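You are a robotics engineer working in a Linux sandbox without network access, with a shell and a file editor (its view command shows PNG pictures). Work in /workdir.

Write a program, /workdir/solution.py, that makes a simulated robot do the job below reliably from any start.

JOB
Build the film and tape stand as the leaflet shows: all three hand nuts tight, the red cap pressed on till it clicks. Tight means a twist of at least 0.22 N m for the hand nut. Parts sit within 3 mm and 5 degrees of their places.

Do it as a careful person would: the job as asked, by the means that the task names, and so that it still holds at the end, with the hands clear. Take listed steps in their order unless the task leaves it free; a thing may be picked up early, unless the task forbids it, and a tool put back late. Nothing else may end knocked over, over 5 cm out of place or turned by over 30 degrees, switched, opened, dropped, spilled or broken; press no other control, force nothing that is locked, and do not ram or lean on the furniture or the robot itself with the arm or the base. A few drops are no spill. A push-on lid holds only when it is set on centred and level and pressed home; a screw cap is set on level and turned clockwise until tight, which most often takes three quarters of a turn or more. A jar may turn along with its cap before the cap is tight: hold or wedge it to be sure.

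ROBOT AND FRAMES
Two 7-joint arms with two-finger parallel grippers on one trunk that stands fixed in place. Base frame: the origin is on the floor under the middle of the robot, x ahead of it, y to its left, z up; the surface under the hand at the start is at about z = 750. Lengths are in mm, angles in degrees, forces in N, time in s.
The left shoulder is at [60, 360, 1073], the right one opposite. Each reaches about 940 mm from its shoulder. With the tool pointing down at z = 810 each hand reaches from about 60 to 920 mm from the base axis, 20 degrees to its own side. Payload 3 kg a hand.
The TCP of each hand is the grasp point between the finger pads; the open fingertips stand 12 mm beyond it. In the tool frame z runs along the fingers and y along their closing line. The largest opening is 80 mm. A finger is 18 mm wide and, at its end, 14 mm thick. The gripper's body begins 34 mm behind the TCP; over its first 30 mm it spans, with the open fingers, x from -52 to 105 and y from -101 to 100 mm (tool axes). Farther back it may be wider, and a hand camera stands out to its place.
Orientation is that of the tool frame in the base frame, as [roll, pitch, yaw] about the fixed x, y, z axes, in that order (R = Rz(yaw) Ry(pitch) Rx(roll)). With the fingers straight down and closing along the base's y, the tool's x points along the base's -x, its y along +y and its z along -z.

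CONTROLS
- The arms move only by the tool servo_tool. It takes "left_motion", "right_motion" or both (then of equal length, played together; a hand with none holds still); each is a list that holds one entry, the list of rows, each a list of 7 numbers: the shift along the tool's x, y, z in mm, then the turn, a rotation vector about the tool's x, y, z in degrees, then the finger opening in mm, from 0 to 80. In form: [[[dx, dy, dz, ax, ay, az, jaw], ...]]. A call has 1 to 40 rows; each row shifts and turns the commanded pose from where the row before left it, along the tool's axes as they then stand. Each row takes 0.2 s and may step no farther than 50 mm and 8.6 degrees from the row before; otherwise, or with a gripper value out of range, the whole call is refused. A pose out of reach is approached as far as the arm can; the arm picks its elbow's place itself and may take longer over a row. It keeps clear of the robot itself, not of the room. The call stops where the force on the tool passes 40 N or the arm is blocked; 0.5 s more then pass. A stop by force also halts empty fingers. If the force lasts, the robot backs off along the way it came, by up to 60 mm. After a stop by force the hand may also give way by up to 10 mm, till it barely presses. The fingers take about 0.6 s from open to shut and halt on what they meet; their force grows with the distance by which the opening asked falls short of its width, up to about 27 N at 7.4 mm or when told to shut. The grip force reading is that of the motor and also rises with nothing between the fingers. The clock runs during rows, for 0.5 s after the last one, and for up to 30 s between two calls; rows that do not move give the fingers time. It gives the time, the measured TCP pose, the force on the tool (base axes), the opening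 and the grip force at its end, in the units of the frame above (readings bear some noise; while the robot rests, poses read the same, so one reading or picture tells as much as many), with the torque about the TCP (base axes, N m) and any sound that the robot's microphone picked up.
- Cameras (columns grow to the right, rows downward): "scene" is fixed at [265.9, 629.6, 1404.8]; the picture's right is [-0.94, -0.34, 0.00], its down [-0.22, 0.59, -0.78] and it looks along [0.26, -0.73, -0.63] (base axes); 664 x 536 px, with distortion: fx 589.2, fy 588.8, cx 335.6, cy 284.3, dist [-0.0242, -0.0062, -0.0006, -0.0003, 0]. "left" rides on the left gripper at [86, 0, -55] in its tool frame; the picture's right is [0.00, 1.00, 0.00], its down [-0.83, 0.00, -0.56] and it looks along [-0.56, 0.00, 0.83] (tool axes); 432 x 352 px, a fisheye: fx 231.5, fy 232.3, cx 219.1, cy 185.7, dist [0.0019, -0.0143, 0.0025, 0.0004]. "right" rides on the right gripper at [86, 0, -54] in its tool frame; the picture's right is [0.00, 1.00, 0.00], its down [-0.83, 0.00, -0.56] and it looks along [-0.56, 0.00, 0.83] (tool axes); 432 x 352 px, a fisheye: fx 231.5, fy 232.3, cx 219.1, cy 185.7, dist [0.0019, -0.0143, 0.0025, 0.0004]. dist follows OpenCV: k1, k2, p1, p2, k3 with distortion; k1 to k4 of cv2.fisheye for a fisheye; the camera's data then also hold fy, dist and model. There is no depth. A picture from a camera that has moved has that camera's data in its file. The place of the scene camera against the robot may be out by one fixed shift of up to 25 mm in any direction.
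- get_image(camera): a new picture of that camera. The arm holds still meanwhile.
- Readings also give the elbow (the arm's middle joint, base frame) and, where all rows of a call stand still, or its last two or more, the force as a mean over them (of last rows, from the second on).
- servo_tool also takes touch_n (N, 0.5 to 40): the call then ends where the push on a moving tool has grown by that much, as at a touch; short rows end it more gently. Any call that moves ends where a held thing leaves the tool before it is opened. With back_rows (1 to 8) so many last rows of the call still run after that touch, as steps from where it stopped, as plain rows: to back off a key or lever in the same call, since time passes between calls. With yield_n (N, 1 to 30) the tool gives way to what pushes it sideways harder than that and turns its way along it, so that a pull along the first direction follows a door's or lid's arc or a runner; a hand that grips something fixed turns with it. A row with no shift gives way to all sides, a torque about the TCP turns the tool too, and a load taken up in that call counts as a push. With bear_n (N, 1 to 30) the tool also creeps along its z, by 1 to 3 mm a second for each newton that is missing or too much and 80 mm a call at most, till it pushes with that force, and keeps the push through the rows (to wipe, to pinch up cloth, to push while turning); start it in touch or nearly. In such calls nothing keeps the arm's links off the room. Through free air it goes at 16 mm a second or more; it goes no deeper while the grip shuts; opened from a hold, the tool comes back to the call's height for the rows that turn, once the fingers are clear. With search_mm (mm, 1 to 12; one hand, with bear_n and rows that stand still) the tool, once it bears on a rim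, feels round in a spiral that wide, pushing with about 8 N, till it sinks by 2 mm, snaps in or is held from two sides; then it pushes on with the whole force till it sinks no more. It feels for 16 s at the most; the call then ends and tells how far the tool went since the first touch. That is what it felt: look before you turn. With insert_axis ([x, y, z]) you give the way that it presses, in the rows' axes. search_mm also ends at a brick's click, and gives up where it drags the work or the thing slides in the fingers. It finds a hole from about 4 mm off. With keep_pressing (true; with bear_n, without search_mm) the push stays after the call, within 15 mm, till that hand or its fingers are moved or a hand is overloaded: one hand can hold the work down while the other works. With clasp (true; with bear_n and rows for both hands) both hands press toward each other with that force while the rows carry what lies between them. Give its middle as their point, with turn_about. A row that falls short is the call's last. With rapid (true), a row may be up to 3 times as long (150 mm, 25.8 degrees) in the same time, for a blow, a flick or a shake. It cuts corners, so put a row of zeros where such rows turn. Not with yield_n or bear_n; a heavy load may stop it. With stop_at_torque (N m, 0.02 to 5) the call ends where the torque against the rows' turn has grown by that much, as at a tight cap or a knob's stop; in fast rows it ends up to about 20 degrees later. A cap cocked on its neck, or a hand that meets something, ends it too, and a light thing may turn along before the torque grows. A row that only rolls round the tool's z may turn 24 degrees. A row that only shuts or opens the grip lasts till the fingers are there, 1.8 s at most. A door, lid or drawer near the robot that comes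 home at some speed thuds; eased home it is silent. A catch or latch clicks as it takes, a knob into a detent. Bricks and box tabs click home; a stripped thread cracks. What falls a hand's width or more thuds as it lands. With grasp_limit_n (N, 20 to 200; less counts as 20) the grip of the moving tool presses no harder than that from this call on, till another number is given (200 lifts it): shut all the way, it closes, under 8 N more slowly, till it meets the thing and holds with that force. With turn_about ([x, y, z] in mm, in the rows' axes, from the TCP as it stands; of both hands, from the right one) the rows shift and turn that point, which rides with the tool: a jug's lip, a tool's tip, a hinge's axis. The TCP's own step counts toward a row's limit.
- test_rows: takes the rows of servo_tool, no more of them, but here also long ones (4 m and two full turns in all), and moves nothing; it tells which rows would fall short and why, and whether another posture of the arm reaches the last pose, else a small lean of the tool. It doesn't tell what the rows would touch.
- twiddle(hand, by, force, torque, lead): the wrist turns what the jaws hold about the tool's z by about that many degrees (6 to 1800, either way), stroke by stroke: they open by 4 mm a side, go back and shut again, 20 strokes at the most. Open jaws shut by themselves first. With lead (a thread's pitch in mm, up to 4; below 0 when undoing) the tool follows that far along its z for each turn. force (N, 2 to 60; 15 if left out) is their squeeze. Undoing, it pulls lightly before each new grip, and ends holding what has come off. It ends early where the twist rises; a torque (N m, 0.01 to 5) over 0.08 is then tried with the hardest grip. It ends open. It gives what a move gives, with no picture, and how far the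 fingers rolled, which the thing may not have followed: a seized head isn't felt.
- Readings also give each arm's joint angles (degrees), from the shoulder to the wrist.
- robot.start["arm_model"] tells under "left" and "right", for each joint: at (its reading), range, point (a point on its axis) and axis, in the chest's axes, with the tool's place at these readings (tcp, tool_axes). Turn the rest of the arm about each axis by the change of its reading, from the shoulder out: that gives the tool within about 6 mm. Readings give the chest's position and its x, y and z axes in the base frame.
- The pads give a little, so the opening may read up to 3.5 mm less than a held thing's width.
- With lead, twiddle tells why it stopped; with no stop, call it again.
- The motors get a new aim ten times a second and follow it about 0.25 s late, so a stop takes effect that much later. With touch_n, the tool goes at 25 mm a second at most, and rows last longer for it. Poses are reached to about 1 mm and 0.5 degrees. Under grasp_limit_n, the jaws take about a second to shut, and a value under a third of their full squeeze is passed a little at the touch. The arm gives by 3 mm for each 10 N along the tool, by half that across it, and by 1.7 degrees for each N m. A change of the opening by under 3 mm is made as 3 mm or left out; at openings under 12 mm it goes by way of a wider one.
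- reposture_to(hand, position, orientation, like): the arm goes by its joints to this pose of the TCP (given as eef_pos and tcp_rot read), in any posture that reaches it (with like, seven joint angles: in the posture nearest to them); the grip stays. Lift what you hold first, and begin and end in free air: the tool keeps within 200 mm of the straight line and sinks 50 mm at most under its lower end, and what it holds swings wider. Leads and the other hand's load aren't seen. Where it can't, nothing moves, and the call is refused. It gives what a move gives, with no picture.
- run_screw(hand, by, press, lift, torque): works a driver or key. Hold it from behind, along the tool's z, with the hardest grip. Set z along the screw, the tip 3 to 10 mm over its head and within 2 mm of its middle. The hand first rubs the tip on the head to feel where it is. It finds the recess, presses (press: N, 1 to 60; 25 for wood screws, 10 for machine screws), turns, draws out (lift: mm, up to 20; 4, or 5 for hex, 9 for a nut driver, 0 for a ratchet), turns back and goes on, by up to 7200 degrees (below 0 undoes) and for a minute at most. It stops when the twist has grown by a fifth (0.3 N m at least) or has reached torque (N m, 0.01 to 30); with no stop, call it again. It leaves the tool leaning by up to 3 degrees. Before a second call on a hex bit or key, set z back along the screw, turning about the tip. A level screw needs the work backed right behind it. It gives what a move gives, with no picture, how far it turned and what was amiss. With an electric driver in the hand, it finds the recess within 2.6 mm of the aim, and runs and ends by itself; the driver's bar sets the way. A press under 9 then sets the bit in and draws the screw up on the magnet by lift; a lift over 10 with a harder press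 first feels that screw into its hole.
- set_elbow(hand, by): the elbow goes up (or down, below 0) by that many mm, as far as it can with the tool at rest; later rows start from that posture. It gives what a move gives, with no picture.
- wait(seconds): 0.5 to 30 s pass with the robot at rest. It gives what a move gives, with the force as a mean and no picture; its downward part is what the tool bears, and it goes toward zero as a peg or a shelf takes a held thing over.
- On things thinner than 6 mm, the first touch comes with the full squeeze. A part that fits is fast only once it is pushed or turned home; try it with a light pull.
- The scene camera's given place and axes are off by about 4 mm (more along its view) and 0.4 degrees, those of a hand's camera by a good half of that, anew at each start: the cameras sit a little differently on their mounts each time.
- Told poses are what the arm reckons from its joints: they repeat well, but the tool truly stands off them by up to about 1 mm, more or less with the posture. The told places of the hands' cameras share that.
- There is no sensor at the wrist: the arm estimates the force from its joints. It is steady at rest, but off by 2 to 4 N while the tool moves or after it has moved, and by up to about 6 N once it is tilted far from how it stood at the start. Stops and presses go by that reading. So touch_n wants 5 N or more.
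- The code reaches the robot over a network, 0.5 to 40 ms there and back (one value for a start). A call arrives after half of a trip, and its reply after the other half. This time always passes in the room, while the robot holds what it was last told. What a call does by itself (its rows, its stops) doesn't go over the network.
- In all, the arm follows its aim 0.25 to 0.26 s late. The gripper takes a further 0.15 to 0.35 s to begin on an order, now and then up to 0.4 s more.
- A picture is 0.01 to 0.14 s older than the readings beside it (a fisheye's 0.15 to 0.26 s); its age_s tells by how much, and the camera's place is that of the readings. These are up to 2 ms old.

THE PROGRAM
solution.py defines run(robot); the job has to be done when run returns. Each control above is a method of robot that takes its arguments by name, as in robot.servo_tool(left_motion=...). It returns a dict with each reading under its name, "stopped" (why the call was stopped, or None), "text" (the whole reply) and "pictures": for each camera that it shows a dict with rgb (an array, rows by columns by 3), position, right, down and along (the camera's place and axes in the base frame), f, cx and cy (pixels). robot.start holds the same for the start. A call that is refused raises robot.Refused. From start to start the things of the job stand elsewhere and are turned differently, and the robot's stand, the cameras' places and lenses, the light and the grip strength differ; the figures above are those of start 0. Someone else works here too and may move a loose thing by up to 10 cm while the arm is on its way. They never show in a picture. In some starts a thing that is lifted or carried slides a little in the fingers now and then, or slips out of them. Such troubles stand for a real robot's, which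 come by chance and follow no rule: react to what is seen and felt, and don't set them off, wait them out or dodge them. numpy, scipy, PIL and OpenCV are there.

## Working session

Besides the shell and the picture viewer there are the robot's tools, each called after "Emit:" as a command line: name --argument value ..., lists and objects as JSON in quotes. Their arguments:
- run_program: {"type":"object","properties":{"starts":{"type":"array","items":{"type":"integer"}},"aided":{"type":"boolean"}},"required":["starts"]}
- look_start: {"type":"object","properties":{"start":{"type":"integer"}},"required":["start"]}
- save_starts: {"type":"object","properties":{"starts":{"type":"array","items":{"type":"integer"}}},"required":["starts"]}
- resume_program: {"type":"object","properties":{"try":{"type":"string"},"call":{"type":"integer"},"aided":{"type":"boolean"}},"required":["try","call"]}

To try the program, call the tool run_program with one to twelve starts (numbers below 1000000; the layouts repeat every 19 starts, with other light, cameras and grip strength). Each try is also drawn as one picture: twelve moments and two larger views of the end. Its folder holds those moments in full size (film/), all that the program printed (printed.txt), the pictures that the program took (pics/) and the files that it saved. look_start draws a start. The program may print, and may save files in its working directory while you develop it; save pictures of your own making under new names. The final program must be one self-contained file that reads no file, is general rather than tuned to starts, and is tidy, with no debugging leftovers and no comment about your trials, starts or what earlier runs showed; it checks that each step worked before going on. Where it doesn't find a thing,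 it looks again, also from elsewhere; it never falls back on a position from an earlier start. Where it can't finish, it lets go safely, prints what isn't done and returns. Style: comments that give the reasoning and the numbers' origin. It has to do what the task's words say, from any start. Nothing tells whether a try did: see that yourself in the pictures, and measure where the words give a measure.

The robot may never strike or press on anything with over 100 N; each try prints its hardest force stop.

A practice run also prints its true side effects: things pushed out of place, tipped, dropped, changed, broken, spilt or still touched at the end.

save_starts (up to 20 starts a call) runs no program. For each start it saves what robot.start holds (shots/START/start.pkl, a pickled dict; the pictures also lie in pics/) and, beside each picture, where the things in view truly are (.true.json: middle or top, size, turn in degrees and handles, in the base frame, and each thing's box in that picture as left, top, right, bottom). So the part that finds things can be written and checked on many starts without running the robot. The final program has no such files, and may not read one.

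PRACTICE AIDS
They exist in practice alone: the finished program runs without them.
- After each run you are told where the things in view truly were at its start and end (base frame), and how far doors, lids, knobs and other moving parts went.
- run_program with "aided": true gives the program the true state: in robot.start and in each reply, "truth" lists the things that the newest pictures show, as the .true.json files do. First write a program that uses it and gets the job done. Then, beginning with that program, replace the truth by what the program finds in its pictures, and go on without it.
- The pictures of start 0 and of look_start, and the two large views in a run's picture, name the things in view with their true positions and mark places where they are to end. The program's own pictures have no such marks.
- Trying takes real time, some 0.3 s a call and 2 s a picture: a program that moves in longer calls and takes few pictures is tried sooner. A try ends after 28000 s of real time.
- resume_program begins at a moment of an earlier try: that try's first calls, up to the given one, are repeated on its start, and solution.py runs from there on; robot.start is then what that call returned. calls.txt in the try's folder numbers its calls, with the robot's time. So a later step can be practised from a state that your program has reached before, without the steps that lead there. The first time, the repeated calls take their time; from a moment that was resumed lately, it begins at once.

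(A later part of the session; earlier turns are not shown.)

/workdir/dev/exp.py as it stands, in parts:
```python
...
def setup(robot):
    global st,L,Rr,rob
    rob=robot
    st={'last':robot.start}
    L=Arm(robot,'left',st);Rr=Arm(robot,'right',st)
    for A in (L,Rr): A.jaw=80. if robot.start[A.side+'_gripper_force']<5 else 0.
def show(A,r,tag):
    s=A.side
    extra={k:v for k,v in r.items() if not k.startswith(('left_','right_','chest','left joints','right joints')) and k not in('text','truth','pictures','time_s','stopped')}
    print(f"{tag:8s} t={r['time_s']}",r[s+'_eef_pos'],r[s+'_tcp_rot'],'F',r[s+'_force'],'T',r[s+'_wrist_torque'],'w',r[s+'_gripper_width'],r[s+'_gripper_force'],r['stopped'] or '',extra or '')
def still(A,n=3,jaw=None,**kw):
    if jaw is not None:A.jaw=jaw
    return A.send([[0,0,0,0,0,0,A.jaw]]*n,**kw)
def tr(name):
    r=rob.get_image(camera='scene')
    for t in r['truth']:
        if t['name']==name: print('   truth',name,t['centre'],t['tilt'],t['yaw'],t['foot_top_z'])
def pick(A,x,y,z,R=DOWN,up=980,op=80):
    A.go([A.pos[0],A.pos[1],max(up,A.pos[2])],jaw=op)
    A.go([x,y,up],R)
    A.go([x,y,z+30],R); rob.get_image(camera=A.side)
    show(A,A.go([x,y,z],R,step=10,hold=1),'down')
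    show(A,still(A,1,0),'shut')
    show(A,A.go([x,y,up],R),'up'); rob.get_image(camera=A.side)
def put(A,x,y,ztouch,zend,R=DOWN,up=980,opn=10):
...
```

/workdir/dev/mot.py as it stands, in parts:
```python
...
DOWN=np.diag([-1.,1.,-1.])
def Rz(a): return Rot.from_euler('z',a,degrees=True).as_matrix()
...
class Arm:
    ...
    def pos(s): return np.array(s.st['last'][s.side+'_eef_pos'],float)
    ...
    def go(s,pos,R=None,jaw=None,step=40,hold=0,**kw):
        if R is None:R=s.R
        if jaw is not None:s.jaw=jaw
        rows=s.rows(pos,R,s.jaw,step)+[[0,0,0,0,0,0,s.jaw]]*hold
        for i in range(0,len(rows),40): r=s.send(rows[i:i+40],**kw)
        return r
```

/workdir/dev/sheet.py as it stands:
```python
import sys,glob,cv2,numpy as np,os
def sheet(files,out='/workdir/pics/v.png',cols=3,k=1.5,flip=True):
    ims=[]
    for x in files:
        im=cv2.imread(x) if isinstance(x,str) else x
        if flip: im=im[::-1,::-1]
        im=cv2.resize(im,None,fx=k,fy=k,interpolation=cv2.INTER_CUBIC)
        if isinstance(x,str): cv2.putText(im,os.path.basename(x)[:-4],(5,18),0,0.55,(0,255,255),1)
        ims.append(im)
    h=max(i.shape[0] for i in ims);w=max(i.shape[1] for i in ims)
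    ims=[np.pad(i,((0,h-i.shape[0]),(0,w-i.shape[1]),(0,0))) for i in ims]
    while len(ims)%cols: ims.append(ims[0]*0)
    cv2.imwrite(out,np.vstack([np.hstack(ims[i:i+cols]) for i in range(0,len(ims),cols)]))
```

Emit:
run_program --starts '[9]' --aided true

```text
start 9: the program ran to its end; ended at 79 s after 56 calls; force stops 2, the hardest at 73 N; side effects: none; picture: runs/007_start9/film.png
truly, at the start (base frame, mm): tape hub middle [523.0, 150.0, 782.0], turned -90.0 degrees; clear tape roll middle [723.0, 293.0, 780.0], turned 40.0 degrees; cover disc middle [513.0, -335.0, 765.0], turned -90.0 degrees; tape hub middle [489.0, 328.0, 782.0], turned 45.0 degrees; red tape roll middle [668.0, 146.0, 780.0], turned -90.0 degrees; cover disc middle [513.0, -459.0, 765.0], turned -90.0 degrees; brake pad middle [710.0, -315.0, 760.0], turned -90.0 degrees; film seat middle [813.0, -439.0, 760.0], turned -156.0 degrees; black film roll middle [652.0, -500.0, 806.0], turned 13.0 degrees; film cone middle [703.0, -93.0, 772.0], turned 159.0 degrees; brass spacer middle [703.0, -196.0, 763.0], turned -94.0 degrees; film guide middle [713.0, -390.0, 806.0], turned -90.0 degrees; pin cap middle [643.0, -85.0, 764.0], turned -103.0 degrees; hand nut middle [637.0, 34.0, 764.0], turned 61.0 degrees; hand nut middle [694.0, 7.0, 764.0], turned 71.0 degrees; hand nut middle [623.0, -230.0, 764.0], turned 19.0 degrees
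truly, at the end (base frame, mm): tape hub middle [523.0, 25.0, 792.0], turned -94.0 degrees; clear tape roll middle [723.0, 293.0, 780.0], turned 40.0 degrees; cover disc middle [513.0, -335.0, 765.0], turned -90.0 degrees; tape hub middle [523.0, -87.0, 792.0], turned 44.0 degrees; red tape roll middle [668.0, 146.0, 780.0], turned -90.0 degrees; cover disc middle [513.0, -459.0, 765.0], turned -90.0 degrees; brake pad middle [710.0, -315.0, 760.0], turned -90.0 degrees; film seat middle [813.0, -439.0, 760.0], turned -156.0 degrees; black film roll middle [652.0, -500.0, 806.0], turned 13.0 degrees; film cone middle [703.0, -93.0, 772.0], turned 159.0 degrees; brass spacer middle [703.0, -196.0, 763.0], turned -94.0 degrees; film guide middle [713.0, -390.0, 806.0], turned -91.0 degrees; pin cap middle [643.0, -85.0, 764.0], turned -103.0 degrees; hand nut middle [637.0, 34.0, 764.0], turned 61.0 degrees; hand nut middle [694.0, 7.0, 764.0], turned 71.0 degrees; hand nut middle [623.0, -230.0, 764.0], turned 19.0 degrees
1.3 stopped in row 4 (left hand): the force on the tool changed by as much as was asked; the commanded pose now lies on the row's line, as far along as the tool got {'stops so far': '2, the hardest at 73 N', 'stopped in row 4 (left hand)': "the force on the tool changed by as much as was asked; the commanded pose now lies on the row's line, as far along as the tool got"}
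open     t=53.3 [522.7, 26.4, 881.2] [-179.9, 0.1, 180.0] F [0.1, -0.6, 0.2] T [0.1, -0.12, 0.16] w 31.7 0.1  {'stops so far': '2, the hardest at 73 N'}
away     t=54.4 [523.0, 26.4, 980.6] [180.0, -0.4, -180.0] F [-1.1, -1.0, 0.6] T [0.06, -0.2, 0.01] w 31.7 0.1  {'stops so far': '2, the hardest at 73 N'}
   truth tape hub [522.0, 26.0, 859.0] 0 -90.0 [832.0, 886.0]
   truth tape hub [489.0, 328.0, 782.0] 0 45.0 [756.0, 809.0]
down     t=61.2 [489.8, 327.8, 806.7] [179.9, 0.1, 179.9] F [-0.5, -0.6, 0.1] T [0.09, -0.04, -0.02] w 80.0 0.0  {'stops so far': '2, the hardest at 73 N'}
shut     t=62.7 [489.7, 327.9, 806.7] [179.9, 0.1, -179.7] F [-0.1, -0.6, 0.1] T [0.06, 0.0, 0.01] w 21.6 20.9  {'stops so far': '2, the hardest at 73 N'}
up       t=64.5 [488.3, 327.8, 979.8] [179.9, 0.1, 179.8] F [-0.1, 0.2, -0.5] T [-0.04, -0.07, 0.09] w 21.6 20.8  {'stops so far': '2, the hardest at 73 N'}
over     t=69.4 [522.2, -86.1, 905.5] [179.8, 0.3, -179.9] F [0.3, -0.2, -0.7] T [0.01, 0.0, 0.02] w 21.6 21.2  {'stops so far': '2, the hardest at 73 N'}
enter    t=71.4 [522.3, -86.3, 892.6] [-179.9, -0.2, 179.6] F [0.8, -1.1, 0.6] T [0.07, 0.04, 0.06] w 21.6 20.8  {'stops so far': '2, the hardest at 73 N'}
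seat     t=75.5 [522.9, -86.6, 817.1] [179.9, 0.1, 179.9] F [1.5, -3.1, 0.6] T [0.11, 0.08, 0.16] w 21.6 20.8 stopped in row 18 (left hand): the force on the tool changed by as much as was asked; the commanded pose now lies on the row's line, as far along as the tool got {'stops so far': '2, the hardest at 73 N', 'stopped in row 18 (left hand)': "the force on the tool changed by as much as was asked; the commanded pose now lies on the row's line, as far along as the tool got"}
open     t=77.1 [522.2, -85.8, 817.1] [179.9, 0.1, 179.9] F [0.2, -0.8, 0.2] T [0.14, 0.09, 0.16] w 31.7 0.0  {'stops so far': '2, the hardest at 73 N'}
away     t=78.6 [522.5, -86.5, 980.1] [179.9, 0.1, -180.0] F [0.0, -0.7, -0.8] T [-0.01, 0.09, 0.05] w 31.7 0.0  {'stops so far': '2, the hardest at 73 N'}
   truth tape hub [523.0, 25.0, 792.0] 0 -94.0 [766.0, 819.0]
   truth tape hub [523.0, -87.0, 792.0] 0 44.0 [766.0, 819.0]
```

```bash
cd /workdir; sed -e "s/{'stops so far.*//" runs/007_start9/printed.txt | cut -c1-260 | head -22;  python3 -c "
import sys; sys.path.insert(0,'dev')
from sheet import *
f=[x for x in sorted(glob.glob('runs/007_start9/pics/*t.png')) if '/000' not in x]
sheet(f[:8],'pics/v.png',cols=4,k=1.1)
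"
```

```text
down     t=5.5 [716.8, -316.9, 816.6] [-175.5, 1.2, 179.4] F [0.6, -2.7, 2.9] T [0.17, -0.01, 0.1] w 80.0 0.1 stopped in row 5 (right hand): the force on the tool passed its limit at 47 N (the readings are from after the stop); the commanded pose is now the me
shut     t=7.0 [717.5, -315.0, 817.5] [-176.3, 1.2, 179.6] F [0.0, -1.8, 3.6] T [0.01, -0.1, 0.14] w 0.0 16.2  
up       t=8.7 [709.3, -315.4, 979.0] [179.7, -0.2, -179.9] F [1.8, -0.6, 1.8] T [-0.13, -0.11, 0.03] w 0.0 16.8  
over     t=13.4 [537.8, -215.9, 943.2] [-179.9, 0.0, -180.0] F [0.4, -2.5, 2.1] T [0.51, -0.08, 0.12] w 0.0 16.6  
enter    t=15.2 [538.0, -216.0, 937.8] [-179.9, 0.0, -180.0] F [1.7, -3.0, 1.8] T [0.53, 0.22, 0.08] w 0.0 16.8 stopped in row 6 (right hand): the force on the tool changed by as much as was asked; the commanded pose now lies on the row's line, as far along as
search   t=32.3 [533.0, -209.2, 937.5] [-179.9, 0.2, 177.5] F [1.0, -6.6, 7.0] T [0.21, -0.26, 0.03] w 0.0 16.9  {'the right tool went since the first touch': [-4.7, 6.9, 0.0], 'stops so far': '2, the hardest at 73 N'}
seat     t=33.3 [532.8, -208.8, 937.5] [-179.9, 0.1, 177.7] F [1.9, -3.9, 3.2] T [0.4, -0.23, 0.08] w 0.0 16.9 stopped in row 2 (right hand): the force on the tool changed by as much as was asked; the commanded pose now lies on the row's line, as far along as 
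open     t=34.9 [532.4, -207.7, 937.5] [180.0, 0.1, 177.7] F [1.6, -3.2, 1.9] T [0.39, -0.3, 0.06] w 9.9 0.0  
away     t=35.8 [531.7, -207.8, 979.1] [179.6, 0.0, -180.0] F [2.2, -2.0, 0.0] T [0.22, 0.19, 0.1] w 9.9 0.1  
   truth brake pad [710.0, -315.0, 760.0] 0 -90.0 [756.0, 764.0]
down     t=42.1 [523.7, 149.8, 805.4] [-180.0, 0.0, 180.0] F [-0.8, -0.5, 0.6] T [0.0, -0.03, 0.15] w 80.0 0.0  
shut     t=43.7 [523.7, 149.8, 805.4] [-180.0, 0.0, 180.0] F [-0.8, -0.7, 0.3] T [0.02, -0.03, 0.16] w 21.6 21.1  
up       t=45.2 [522.8, 150.3, 979.2] [-180.0, -0.1, 180.0] F [-0.4, -0.3, -1.5] T [0.01, -0.17, 0.0] w 21.6 20.8  
over     t=48.4 [522.3, 25.7, 904.0] [-180.0, 0.0, 180.0] F [-0.5, 0.4, -0.4] T [-0.02, -0.01, 0.08] w 21.6 21.2  
enter    t=50.4 [523.4, 25.8, 892.0] [-180.0, 0.0, 180.0] F [0.0, -0.6, 1.0] T [0.01, 0.01, 0.09] w 21.6 21.5  
seat     t=51.7 [523.2, 25.5, 881.4] [-179.9, 0.1, 180.0] F [1.7, -1.7, -0.4] T [0.01, -0.12, 0.18] w 21.6 21.3 stopped in row 4 (left hand): the force on the tool changed by as much as was asked; the commanded pose now lies on the row's line, as far along as 
open     t=53.3 [522.7, 26.4, 881.2] [-179.9, 0.1, 180.0] F [0.1, -0.6, 0.2] T [0.1, -0.12, 0.16] w 31.7 0.1  
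away     t=54.4 [523.0, 26.4, 980.6] [180.0, -0.4, -180.0] F [-1.1, -1.0, 0.6] T [0.06, -0.2, 0.01] w 31.7 0.1  
   truth tape hub [522.0, 26.0, 859.0] 0 -90.0 [832.0, 886.0]
   truth tape hub [489.0, 328.0, 782.0] 0 45.0 [756.0, 809.0]
down     t=61.2 [489.8, 327.8, 806.7] [179.9, 0.1, 179.9] F [-0.5, -0.6, 0.1] T [0.09, -0.04, -0.02] w 80.0 0.0  
shut     t=62.7 [489.7, 327.9, 806.7] [179.9, 0.1, -179.7] F [-0.1, -0.6, 0.1] T [0.06, 0.0, 0.01] w 21.6 20.9  
```

View /workdir/pics/v.png

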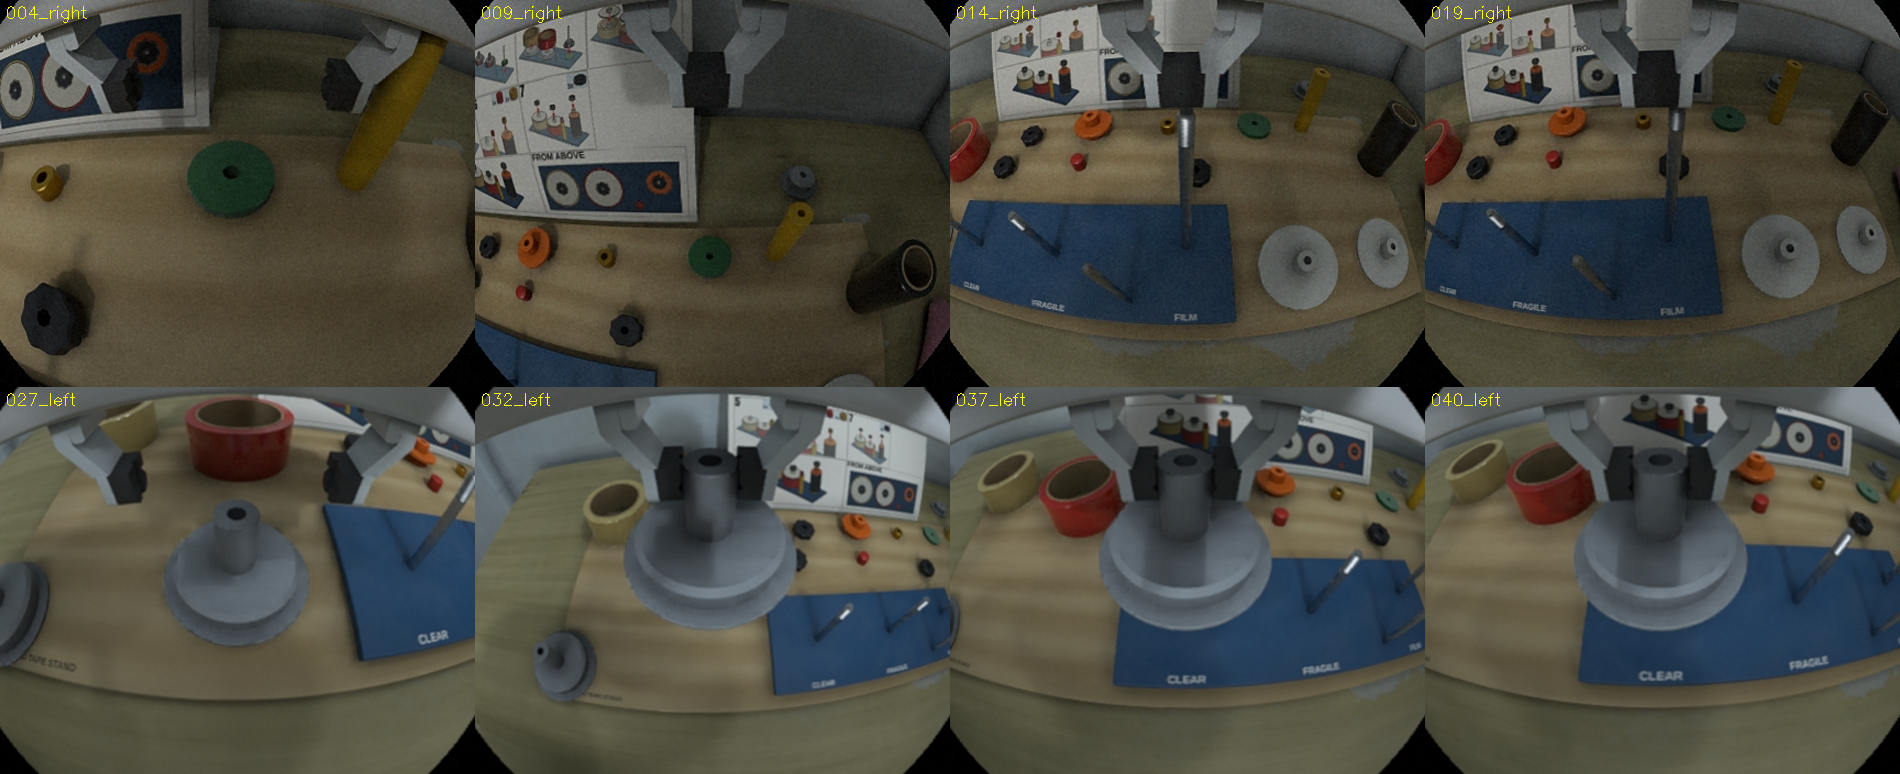

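```bash
cd /workdir; ls runs/007_start9/film runs/007_start9/pics/*.png | tr '\n' ' '; python3 -c "
import sys; sys.path.insert(0,'dev')
from sheet import *
f=[x for x in sorted(glob.glob('runs/007_start9/pics/*.png')) if '/000' not in x]
f=f[-7:]
ims=[cv2.imread(x)[::-1,::-1] if 'left' in x else cv2.imread(x)[130:482,150:582] for x in f]
print(f)
sheet(ims,'pics/v.png',cols=4,k=1.1,flip=False)
"
```

```text
runs/007_start9/pics/000_left.png runs/007_start9/pics/000_right.png runs/007_start9/pics/000_scene.png runs/007_start9/pics/004_right.png runs/007_start9/pics/009_right.png runs/007_start9/pics/014_right.png runs/007_start9/pics/019_right.png runs/007_start9/pics/022_scene.png runs/007_start9/pics/027_left.png runs/007_start9/pics/032_left.png runs/007_start9/pics/037_left.png runs/007_start9/pics/040_left.png runs/007_start9/pics/044_scene.png runs/007_start9/pics/049_left.png runs/007_start9/pics/053_left.png runs/007_start9/pics/058_left.png runs/007_start9/pics/062_left.png runs/007_start9/pics/065_scene.png  runs/007_start9/film: 00_0s.png 01_5s.png 02_11s.png 03_36s.png 04_42s.png 05_47s.png 06_53s.png 07_54s.png 08_60s.png 09_76s.png 10_79s.png 11_79s.png ['runs/007_start9/pics/040_left.png', 'runs/007_start9/pics/044_scene.png', 'runs/007_start9/pics/049_left.png', 'runs/007_start9/pics/053_left.png', 'runs/007_start9/pics/058_left.png', 'runs/007_start9/pics/062_left.png', 'runs/007_start9/pics/065_scene.png']
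```

View /workdir/pics/v.png

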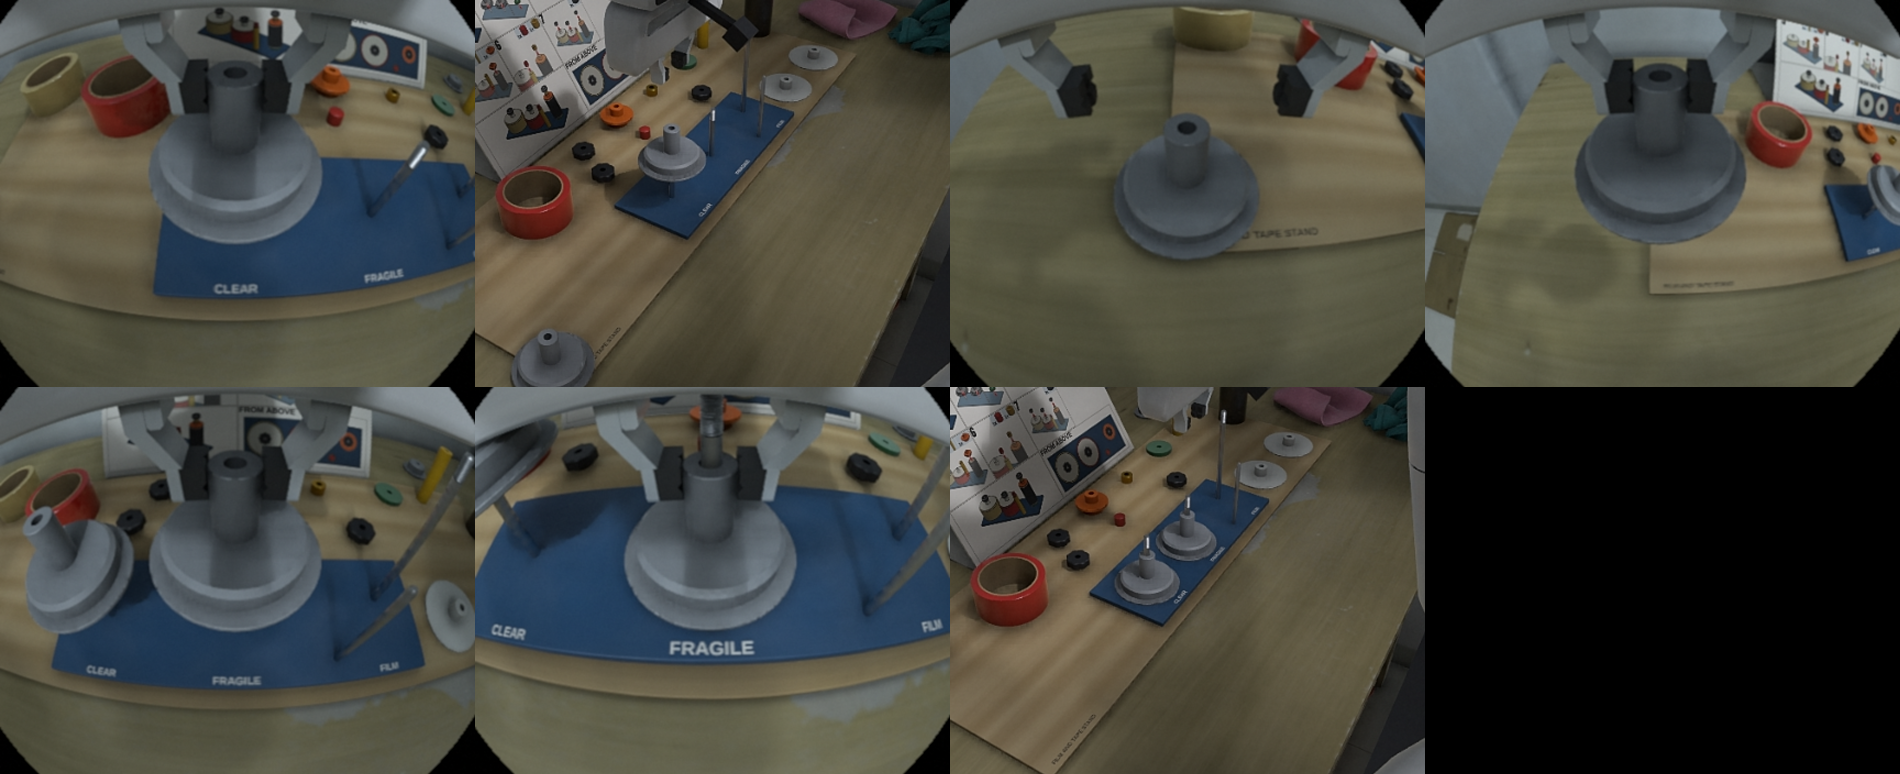

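```bash
cd /workdir; python3 - <<'E'
s=open('dev/exp.py').read()
s=s.replace("not in('text','truth','pictures','time_s','stopped')}","not in('text','truth','pictures','time_s','stopped','stops so far') and not k.startswith('stopped in')}").replace("r['stopped'] or ''","(r['stopped'] or '')[11:70]")
i=s.index('def put')
s=s[:i]+'''def put(A,x,y,ztouch,zend,R=DOWN,up=980,opn=10,release=True):
    A.go([x,y,up],R)
    A.go([x,y,ztouch+6],R); show(A,A.go([x,y,ztouch+5],R,hold=1),'over'); rob.get_image(camera=A.side)
    for k in range(4):
        r=A.go([x,y,zend],R,step=4,touch_n=8); show(A,r,'lower')
        if not r['stopped'] or A.pos[2]<zend+4: break
        r=still(A,3,bear_n=8,search_mm=4); show(A,r,'search')
        x,y=A.pos[:2]
    rob.get_image(camera=A.side)
    if not release: return
    show(A,still(A,3,min(80,r[A.side+'_gripper_width']+opn)),'open')
    p=A.pos
    show(A,A.go([p[0],p[1],up],R),'away')
PA,PB,PP,PC=(523,25),(523,-87),(483,-168),(538,-217)
'''
open('dev/exp.py','w').write(s)
E
cat dev/mot.py dev/exp.py > solution.py; cat >> solution.py <<'E'
def run(robot):
    setup(robot)
    pick(Rr,710,-315,769.5,Rz(60)@DOWN,op=64)
    put(Rr,*PC,925.5+13.5,894); tr('brake pad')
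    Rr.go([550,-400,1000])
    pick(L,523,150,809-2)
    put(L,*PA,850+51,815); 
    pick(L,489,328,809-2)
    put(L,*PB,850+51,815); tr('tape hub')
    L.go([550,200,1000])
    pick(Rr,813,-439,768,op=60)
    put(Rr,*PC,925.5+18,894); tr('film seat')
    Rr.go([550,-400,1000])
    pick(L,668,146+44,803,op=40)
    put(L,PB[0],PB[1]+44,850+47,815,opn=8); tr('red tape roll')
    pick(L,723,293+44,803,op=40)
    put(L,PA[0],PA[1]+44,850+47,815,opn=8); tr('clear tape roll')
    L.go([550,300,1000])
    pick(Rr,652,-500,855,up=1050)
    put(Rr,*PC,925.5+99,893,up=1050); tr('black film roll')
E
```

```text
(no output)
```

Emit:
run_program --starts '[9]' --aided true

```text
start 9: the program ran to its end; ended at 202 s after 133 calls; force stops 0; side effects: none; picture: runs/008_start9/film.png
truly, at the start (base frame, mm): tape hub middle [523.0, 150.0, 782.0], turned -90.0 degrees; clear tape roll middle [723.0, 293.0, 780.0], turned 40.0 degrees; cover disc middle [513.0, -335.0, 765.0], turned -90.0 degrees; tape hub middle [489.0, 328.0, 782.0], turned 45.0 degrees; red tape roll middle [668.0, 146.0, 780.0], turned -90.0 degrees; cover disc middle [513.0, -459.0, 765.0], turned -90.0 degrees; brake pad middle [710.0, -315.0, 760.0], turned -90.0 degrees; film seat middle [813.0, -439.0, 760.0], turned -156.0 degrees; black film roll middle [652.0, -500.0, 806.0], turned 13.0 degrees; film cone middle [703.0, -93.0, 772.0], turned 159.0 degrees; brass spacer middle [703.0, -196.0, 763.0], turned -94.0 degrees; film guide middle [713.0, -390.0, 806.0], turned -90.0 degrees; pin cap middle [643.0, -85.0, 764.0], turned -103.0 degrees; hand nut middle [637.0, 34.0, 764.0], turned 61.0 degrees; hand nut middle [694.0, 7.0, 764.0], turned 71.0 degrees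; hand nut middle [623.0, -230.0, 764.0], turned 19.0 degrees
truly, at the end (base frame, mm): tape hub middle [523.0, 26.0, 792.0], turned -90.0 degrees; clear tape roll middle [524.0, 25.0, 793.0], turned 40.0 degrees; cover disc middle [513.0, -335.0, 765.0], turned -90.0 degrees; tape hub middle [523.0, -87.0, 792.0], turned 43.0 degrees; red tape roll middle [524.0, -86.0, 793.0], turned -91.0 degrees; cover disc middle [513.0, -459.0, 765.0], turned -90.0 degrees; brake pad middle [538.0, -218.0, 770.0], turned -147.0 degrees; film seat middle [538.0, -217.0, 784.0], turned -157.0 degrees; black film roll middle [538.0, -217.0, 829.0], turned 13.0 degrees; film cone middle [703.0, -93.0, 772.0], turned 159.0 degrees; brass spacer middle [703.0, -196.0, 763.0], turned -94.0 degrees; film guide middle [713.0, -390.0, 806.0], turned -90.0 degrees; pin cap middle [643.0, -85.0, 764.0], turned -103.0 degrees; hand nut middle [637.0, 34.0, 764.0], turned 61.0 degrees; hand nut middle [694.0, 7.0, 764.0], turned 71.0 degrees; hand nut middle [623.0, -230.0, 764.0], turned 19.0 degrees
 [179.7, -0.2, -179.9] F [-1.0, -0.7, -2.3] T [-0.01, -0.09, -0.02] w 12.6 21.1  
over     t=143.0 [523.4, -43.0, 902.5] [179.9, 0.0, -179.7] F [0.7, -0.5, -1.6] T [0.07, -0.04, 0.09] w 12.6 20.8  
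lower    t=148.4 [523.0, -43.0, 817.3] [-180.0, 0.1, -179.9] F [0.2, -0.8, 0.5] T [0.16, 0.05, -0.02] w 12.6 20.9 row 22 (left hand): the force on the tool changed by as muc 
open     t=149.8 [523.0, -42.9, 817.3] [179.9, 0.1, -179.8] F [-0.3, -0.3, 0.3] T [-0.05, 0.01, 0.03] w 20.6 0.1  
away     t=151.3 [523.2, -42.9, 979.4] [-179.9, -0.2, 179.7] F [0.0, -0.6, -0.3] T [0.05, -0.15, 0.06] w 20.6 0.0  
   truth red tape roll [524.0, -86.0, 793.0] 0 -91.0 [769.0, 817.0]
down     t=159.4 [723.0, 336.5, 803.0] [179.9, -0.1, 180.0] F [-1.7, -1.7, -1.1] T [0.05, -0.05, 0.06] w 39.7 0.1  
shut     t=160.7 [722.8, 336.2, 803.0] [-179.7, 0.2, -180.0] F [-2.0, -1.3, -1.0] T [0.09, -0.19, 0.04] w 12.3 21.2  
up       t=162.3 [723.6, 337.3, 980.1] [180.0, -0.3, -180.0] F [-0.7, 0.7, -1.2] T [-0.04, -0.1, -0.04] w 12.3 21.4  
over     t=166.5 [522.6, 69.7, 902.8] [179.8, -0.3, -180.0] F [-0.8, -0.5, -1.9] T [0.18, -0.19, 0.1] w 12.3 20.8  
lower    t=171.8 [523.0, 68.9, 816.6] [-179.6, 0.1, 179.8] F [-0.2, -0.7, -0.9] T [0.16, -0.15, 0.16] w 12.3 20.7 row 22 (left hand): the force on the tool changed by as muc 
open     t=173.3 [522.8, 68.9, 816.8] [-179.9, -0.1, -179.9] F [-0.2, -0.9, -1.4] T [0.12, -0.06, 0.12] w 20.3 0.0  
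away     t=175.6 [522.3, 69.3, 979.1] [-179.9, -0.1, -179.9] F [-1.4, -1.0, 0.3] T [0.04, -0.29, -0.03] w 20.3 0.0  
   truth clear tape roll [524.0, 25.0, 793.0] 0 40.0 [769.0, 817.0]
down     t=184.2 [652.1, -499.6, 854.2] [-180.0, 0.4, 179.7] F [0.8, -0.9, 0.5] T [0.01, 0.21, 0.18] w 80.0 0.1  
shut     t=185.8 [652.1, -499.6, 854.2] [-180.0, 0.4, 179.8] F [1.0, -0.8, 0.4] T [-0.01, 0.22, 0.18] w 55.0 21.0  
up       t=187.5 [652.5, -500.3, 1050.7] [179.9, -0.1, -179.7] F [2.8, -1.9, -0.2] T [0.24, 0.04, 0.04] w 55.0 20.5  
over     t=191.4 [538.4, -216.9, 1030.0] [-179.6, -0.3, 179.7] F [1.9, -2.0, 2.3] T [0.22, 0.02, 0.06] w 55.0 20.7  
lower    t=198.9 [538.2, -217.0, 892.5] [-179.9, 0.1, -179.8] F [0.6, -1.5, 0.9] T [0.04, -0.23, 0.05] w 55.0 20.9  
open     t=200.3 [538.2, -217.2, 893.0] [179.8, -0.1, -179.8] F [1.3, -1.8, 0.6] T [0.1, 0.04, 0.11] w 65.0 0.1  
away     t=201.6 [537.9, -217.7, 1049.9] [179.8, 0.0, -179.8] F [1.9, -1.8, 0.6] T [0.14, -0.05, -0.01] w 65.0 0.1  
   truth black film roll [538.0, -217.0, 829.0] 0 13.0 [779.0, 879.0]
```

```bash
cd /workdir; cut -c1-230 runs/008_start9/printed.txt | head -50 | grep -v '^\(up\|down\|over\)'; tail -1 runs/008_start9/calls.txt
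```

```text
shut     t=7.9 [709.3, -315.8, 768.7] [180.0, 0.2, -120.1] F [2.6, -2.4, 1.5] T [0.29, 0.17, 0.16] w 37.6 17.9  
lower    t=14.7 [538.0, -217.0, 938.0] [179.9, -0.1, 179.8] F [2.3, -2.9, 1.7] T [0.36, 0.09, 0.03] w 37.6 18.2 row 3 (right hand): the force on the tool changed by as muc 
search   t=23.5 [536.5, -217.9, 936.5] [-179.8, -0.3, 179.5] F [1.9, -1.5, 1.6] T [0.09, 0.11, -0.03] w 37.0 21.0 row 3 (right hand): it sank and bears again, or is held fro {'the right tool went since the first touch': [-1.6, -1.
lower    t=24.5 [536.5, -217.9, 936.4] [-179.8, -0.3, 179.5] F [2.0, -1.2, 3.3] T [0.05, 0.16, 0.01] w 37.0 20.8 row 2 (right hand): the force on the tool changed by as muc 
search   t=30.1 [537.2, -217.9, 936.2] [-179.6, -0.5, 179.4] F [1.4, -1.2, 1.9] T [0.15, 0.11, 0.12] w 36.8 20.8 row 3 (right hand): it sank and bears again, or is held fro {'the right tool went since the first touch': [0.7, 0.1, 
lower    t=31.1 [537.3, -218.0, 936.2] [-179.6, -0.4, 179.4] F [1.9, -1.2, 2.6] T [0.19, 0.18, 0.11] w 37.0 21.4 row 2 (right hand): the force on the tool changed by as muc 
search   t=38.5 [537.1, -218.3, 936.0] [-179.9, -0.2, 179.2] F [2.0, -1.5, 1.8] T [0.19, 0.03, 0.08] w 37.0 21.3 row 3 (right hand): it sank and bears again, or is held fro {'the right tool went since the first touch': [-0.2, -0.3
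lower    t=39.5 [537.1, -218.1, 935.8] [-179.9, -0.2, 179.2] F [1.6, -1.8, 1.3] T [0.17, -0.06, 0.02] w 37.0 20.9 row 3 (right hand): the force on the tool changed by as muc 
search   t=44.9 [537.1, -217.8, 935.9] [-179.6, -0.3, 179.0] F [1.5, -3.2, 2.8] T [0.19, 0.0, 0.02] w 36.8 21.2 row 3 (right hand): it sank and bears again, or is held fro {'the right tool went since the first touch': [-0.1, 0.3, 
open     t=46.5 [537.0, -217.9, 935.8] [-179.6, -0.3, 179.0] F [2.2, -2.8, 1.0] T [0.19, -0.01, 0.02] w 46.7 0.0  
away     t=47.4 [536.8, -218.3, 979.9] [-179.9, 0.2, 179.9] F [1.3, -1.1, -1.2] T [0.16, -0.06, 0.04] w 46.7 0.0  
   truth brake pad [537.0, -218.0, 770.0] 0 -147.0 [766.0, 774.0]
shut     t=55.0 [522.2, 150.0, 807.0] [-180.0, 0.0, 179.9] F [0.1, -0.6, 0.0] T [0.06, -0.14, 0.01] w 21.6 21.3  
lower    t=65.3 [522.7, 25.7, 817.0] [-179.9, 0.3, 179.9] F [-2.4, -0.1, 1.4] T [0.08, -0.12, 0.14] w 21.6 21.4 row 23 (left hand): the force on the tool changed by as muc 
open     t=67.2 [522.7, 25.7, 817.0] [-179.9, 0.3, 179.9] F [-1.3, -0.5, 0.8] T [0.11, -0.1, 0.12] w 31.7 0.1  
away     t=68.8 [523.4, 25.7, 980.0] [-179.9, -0.2, 180.0] F [0.1, 0.5, -1.0] T [-0.04, 0.09, -0.05] w 31.7 0.0  
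shut     t=78.2 [489.3, 328.8, 807.5] [179.8, 0.0, 180.0] F [-0.5, -1.4, -0.3] T [0.11, -0.09, 0.13] w 21.6 20.9  
lower    t=86.5 [522.6, -87.7, 883.4] [179.9, -0.2, -179.8] F [-1.2, -0.2, 0.0] T [-0.06, -0.05, 0.22] w 21.6 20.9 row 8 (left hand): the force on the tool changed by as much 
search   t=95.3 [522.3, -86.6, 817.0] [-179.9, 0.1, -179.8] F [-0.3, -1.2, 1.3] T [0.14, 0.06, 0.03] w 21.6 20.8 row 3 (left hand): it sank and bears again, or is held from {'the left tool went since the first touch': [-0.6, 0.7, 
lower    t=96.0 [522.5, -86.7, 817.0] [-179.9, 0.3, -179.7] F [-2.2, 1.2, 6.1] T [0.04, 0.03, 0.08] w 21.6 20.8  
open     t=97.4 [522.7, -86.9, 817.0] [179.8, 0.2, -179.7] F [-1.1, 0.0, 5.0] T [0.12, 0.0, 0.01] w 31.7 0.1  
away     t=98.9 [522.7, -86.1, 978.6] [-179.8, -0.2, 179.7] F [-0.4, -0.1, -1.2] T [-0.02, 0.01, -0.04] w 31.7 0.0  
   truth tape hub [524.0, 25.0, 792.0] 0 -90.0 [766.0, 819.0]
   truth tape hub [523.0, -87.0, 792.0] 0 43.0 [766.0, 819.0]
shut     t=109.2 [813.0, -439.2, 767.0] [-179.8, 0.1, -180.0] F [2.4, -1.1, 3.8] T [-0.03, 0.12, 0.15] w 36.5 21.1  
lower    t=116.2 [538.5, -216.8, 942.1] [-179.5, -0.2, 180.0] F [0.4, -1.2, 0.4] T [0.25, -0.05, 0.25] w 36.5 20.8 row 4 (right hand): the force on the tool changed by as muc 
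search   t=125.5 [537.2, -217.9, 891.1] [-179.8, 0.6, -179.8] F [1.9, -1.8, 2.8] T [0.14, 0.04, -0.01] w 36.3 20.8 row 3 (right hand): it sank and bears again, or is held fro {'the right tool went since the first touch': [-0.8, -0
lower    t=126.2 [537.3, -218.1, 894.2] [-180.0, -0.1, -179.9] F [1.2, -1.9, 0.8] T [0.12, -0.09, -0.01] w 36.3 20.9  
open     t=127.7 [537.2, -218.1, 894.2] [-179.9, -0.1, -179.8] F [1.1, -1.9, 1.0] T [0.13, -0.1, -0.01] w 46.2 0.0  {'heard': 'thud'}
away     t=128.9 [537.0, -218.0, 979.7] [-180.0, 0.1, 179.6] F [2.2, -0.8, 0.1] T [0.29, 0.06, 0.01] w 46.2 0.0  
   truth film seat [537.0, -218.0, 784.0] 0 -158.0 [774.0, 795.0]
shut     t=137.7 [667.2, 190.4, 802.6] [179.9, 0.0, -179.9] F [-0.7, 0.8, 0.0] T [-0.19, 0.02, 0.06] w 12.6 21.0  
lower    t=148.4 [523.0, -43.0, 817.3] [-180.0, 0.1, -179.9] F [0.2, -0.8, 0.5] T [0.16, 0.05, -0.02] w 12.6 20.9 row 22 (left hand): the force on the tool changed by as muc 
open     t=149.8 [523.0, -42.9, 817.3] [179.9, 0.1, -179.8] F [-0.3, -0.3, 0.3] T [-0.05, 0.01, 0.03] w 20.6 0.1  
away     t=151.3 [523.2, -42.9, 979.4] [-179.9, -0.2, 179.7] F [0.0, -0.6, -0.3] T [0.05, -0.15, 0.06] w 20.6 0.0  
133 201.6 s get_image
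```

```bash
cd /workdir; cat dev/mot.py dev/exp.py > solution.py; cat >> solution.py <<'E'
def run(robot):
    setup(robot)
    pick(Rr,513,-335,773,op=50)
    put(Rr,*PA,850+17,834,R=Rz(-90)@DOWN,up=990); tr('cover disc')
    pick(Rr,513,-459,773,op=50,up=990)
    put(Rr,*PB,850+17,834,R=Rz(-90)@DOWN,up=990); tr('cover disc')
    pick(Rr,713,-390,853,op=50,up=1050)
    put(Rr,*PP,877+97,861,up=1050); tr('film guide')
    pick(Rr,703,-93,787,op=50,up=1000)
    put(Rr,537.3,-217.8,925.5+31,895,up=1000); tr('film cone')
    pick(Rr,703,-196,769.5,op=50)
    put(Rr,537.3,-217.8,925.5+13.5,910); tr('brass spacer')
    pick(Rr,643,-85,772,op=50)
    Rr.go([*PP,980]);Rr.go([*PP,900],hold=1)
    show(Rr,Rr.go([*PP,875],step=2,touch_n=6),'touch'); robot.get_image(camera='right')
E
```

```text
(no output)
```

Emit:
resume_program --try "008_start9" --call 132 --aided true

```text
start 9: the program ran to its end; ended at 436 s after 113 calls; force stops 3, the hardest at 68 N; side effects: stand cap is still touched; picture: runs/009_start9/film.png
truly, at the start (base frame, mm): tape hub middle [523.0, 150.0, 782.0], turned -90.0 degrees; clear tape roll middle [723.0, 293.0, 780.0], turned 40.0 degrees; cover disc middle [513.0, -335.0, 765.0], turned -90.0 degrees; tape hub middle [489.0, 328.0, 782.0], turned 45.0 degrees; red tape roll middle [668.0, 146.0, 780.0], turned -90.0 degrees; cover disc middle [513.0, -459.0, 765.0], turned -90.0 degrees; brake pad middle [710.0, -315.0, 760.0], turned -90.0 degrees; film seat middle [813.0, -439.0, 760.0], turned -156.0 degrees; black film roll middle [652.0, -500.0, 806.0], turned 13.0 degrees; film cone middle [703.0, -93.0, 772.0], turned 159.0 degrees; brass spacer middle [703.0, -196.0, 763.0], turned -94.0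 degrees; film guide middle [713.0, -390.0, 806.0], turned -90.0 degrees; pin cap middle [643.0, -85.0, 764.0], turned -103.0 degrees; hand nut middle [637.0, 34.0, 764.0], turned 61.0 degrees; hand nut middle [694.0, 7.0, 764.0], turned 71.0 degrees; hand nut middle [623.0, -230.0, 764.0], turned 19.0 degrees
truly, at the end (base frame, mm): tape hub middle [525.0, 26.0, 792.0], turned -90.0 degrees; clear tape roll middle [526.0, 26.0, 793.0], turned 40.0 degrees; cover disc middle [513.0, -335.0, 765.0], turned -90.0 degrees; tape hub middle [525.0, -86.0, 792.0], turned 43.0 degrees; red tape roll middle [526.0, -86.0, 793.0], turned -91.0 degrees; cover disc middle [524.0, -86.0, 828.0], turned -180.0 degrees; brake pad middle [539.0, -217.0, 770.0], turned -147.0 degrees; film seat middle [539.0, -217.0, 784.0], turned -157.0 degrees; black film roll middle [539.0, -218.0, 829.0], turned 14.0 degrees; film cone middle [538.0, -218.0, 881.0], turned 159.0 degrees; brass spacer middle [722.0, -142.0, 763.0], turned -93.0 degrees; film guide middle [484.0, -167.0, 816.0], turned -90.0 degrees; pin cap middle [484.0, -168.0, 876.0], turned -103.0 degrees; hand nut middle [637.0, 34.0, 764.0], turned 61.0 degrees; hand nut middle [694.0, 7.0, 764.0], turned 71.0 degrees; hand nut middle [623.0, -230.0, 764.0], turned 19.0 degrees
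.6] T [0.36, -0.15, 0.14] w 0.0 16.6  
over     t=365.4 [537.5, -217.6, 943.8] [-179.9, 0.0, 180.0] F [2.6, -2.3, 0.5] T [0.16, 0.18, 0.06] w 0.0 16.2  
lower    t=366.7 [537.8, -217.5, 937.6] [-179.9, -0.1, 180.0] F [2.0, -1.7, 2.2] T [0.1, 0.02, 0.04] w 0.0 16.5 row 4 (right hand): the force on the tool changed by as muc 
search   t=383.6 [536.9, -214.7, 937.5] [180.0, 0.0, 179.0] F [-1.4, -5.6, 10.7] T [0.11, 0.16, 0.12] w 0.0 16.4  {'the right tool went since the first touch': [-0.9, 2.7, 0.0]}
lower    t=384.5 [537.5, -214.5, 937.5] [-179.9, -0.1, 179.9] F [0.1, -1.9, 2.3] T [0.16, -0.08, 0.12] w 0.0 16.4 row 2 (right hand): the force on the tool changed by as muc 
search   t=400.9 [533.3, -205.6, 937.6] [-179.6, -0.3, 177.9] F [-6.9, -6.0, 10.7] T [-0.19, 0.0, 0.05] w 0.0 16.7  {'the right tool went since the first touch': [-4.1, 8.8, 0.0]}
lower    t=401.8 [534.7, -205.1, 937.6] [-179.6, -0.1, 178.0] F [0.6, -1.0, 2.3] T [0.13, -0.1, 0.21] w 0.0 16.3 row 2 (right hand): the force on the tool changed by as muc 
search   t=413.4 [526.2, -204.4, 936.2] [-179.8, 0.2, 175.6] F [1.7, -1.2, -1.3] T [0.18, 0.28, -0.06] w 0.3 0.0 row 3 (right hand): the force on the tool passed its limit  {'the right tool went since the first touch': [-8.7, 1.0, -1.4]}
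lower    t=414.7 [525.7, -204.7, 929.1] [-179.8, 0.2, 177.1] F [0.3, -2.8, 0.8] T [0.18, 0.15, 0.24] w 0.0 0.0 row 4 (right hand): the force on the tool changed by as muc 
search   t=418.5 [524.6, -205.8, 909.6] [-179.9, 0.6, 176.5] F [0.7, -0.9, 2.3] T [0.01, -0.13, 0.08] w 0.2 0.0 row 3 (right hand): it sank and bears again, or is held fro {'the right tool went since the first touch': [-1.0, -1.4, -16.1]}
open     t=419.9 [524.7, -205.9, 909.7] [-179.9, 0.6, 176.5] F [1.7, -0.4, 1.0] T [-0.03, 0.03, 0.15] w 9.9 0.0  
away     t=420.8 [524.7, -205.6, 980.3] [-179.8, -0.2, -179.9] F [1.2, -0.9, -0.2] T [0.38, -0.23, 0.18] w 9.9 0.1  
   truth brass spacer [722.0, -142.0, 763.0] 0 -93.0 [756.0, 770.0]
down     t=426.6 [642.8, -85.3, 772.3] [179.9, -0.1, -180.0] F [1.6, -1.1, 3.1] T [0.06, 0.03, 0.16] w 49.9 0.0  
shut     t=428.4 [642.3, -84.8, 772.5] [-179.9, 0.2, -180.0] F [2.6, -2.0, 2.9] T [0.1, 0.15, 0.14] w 17.1 21.1  
up       t=430.2 [642.7, -85.6, 979.4] [-179.8, 0.2, -180.0] F [1.7, -1.0, 0.2] T [0.11, -0.02, 0.04] w 17.1 21.3  
touch    t=435.6 [483.3, -167.6, 884.0] [-179.9, 0.1, -180.0] F [2.5, -1.1, 2.7] T [0.16, 0.02, 0.17] w 17.1 20.9 row 10 (right hand): the force on the tool changed by as mu
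```

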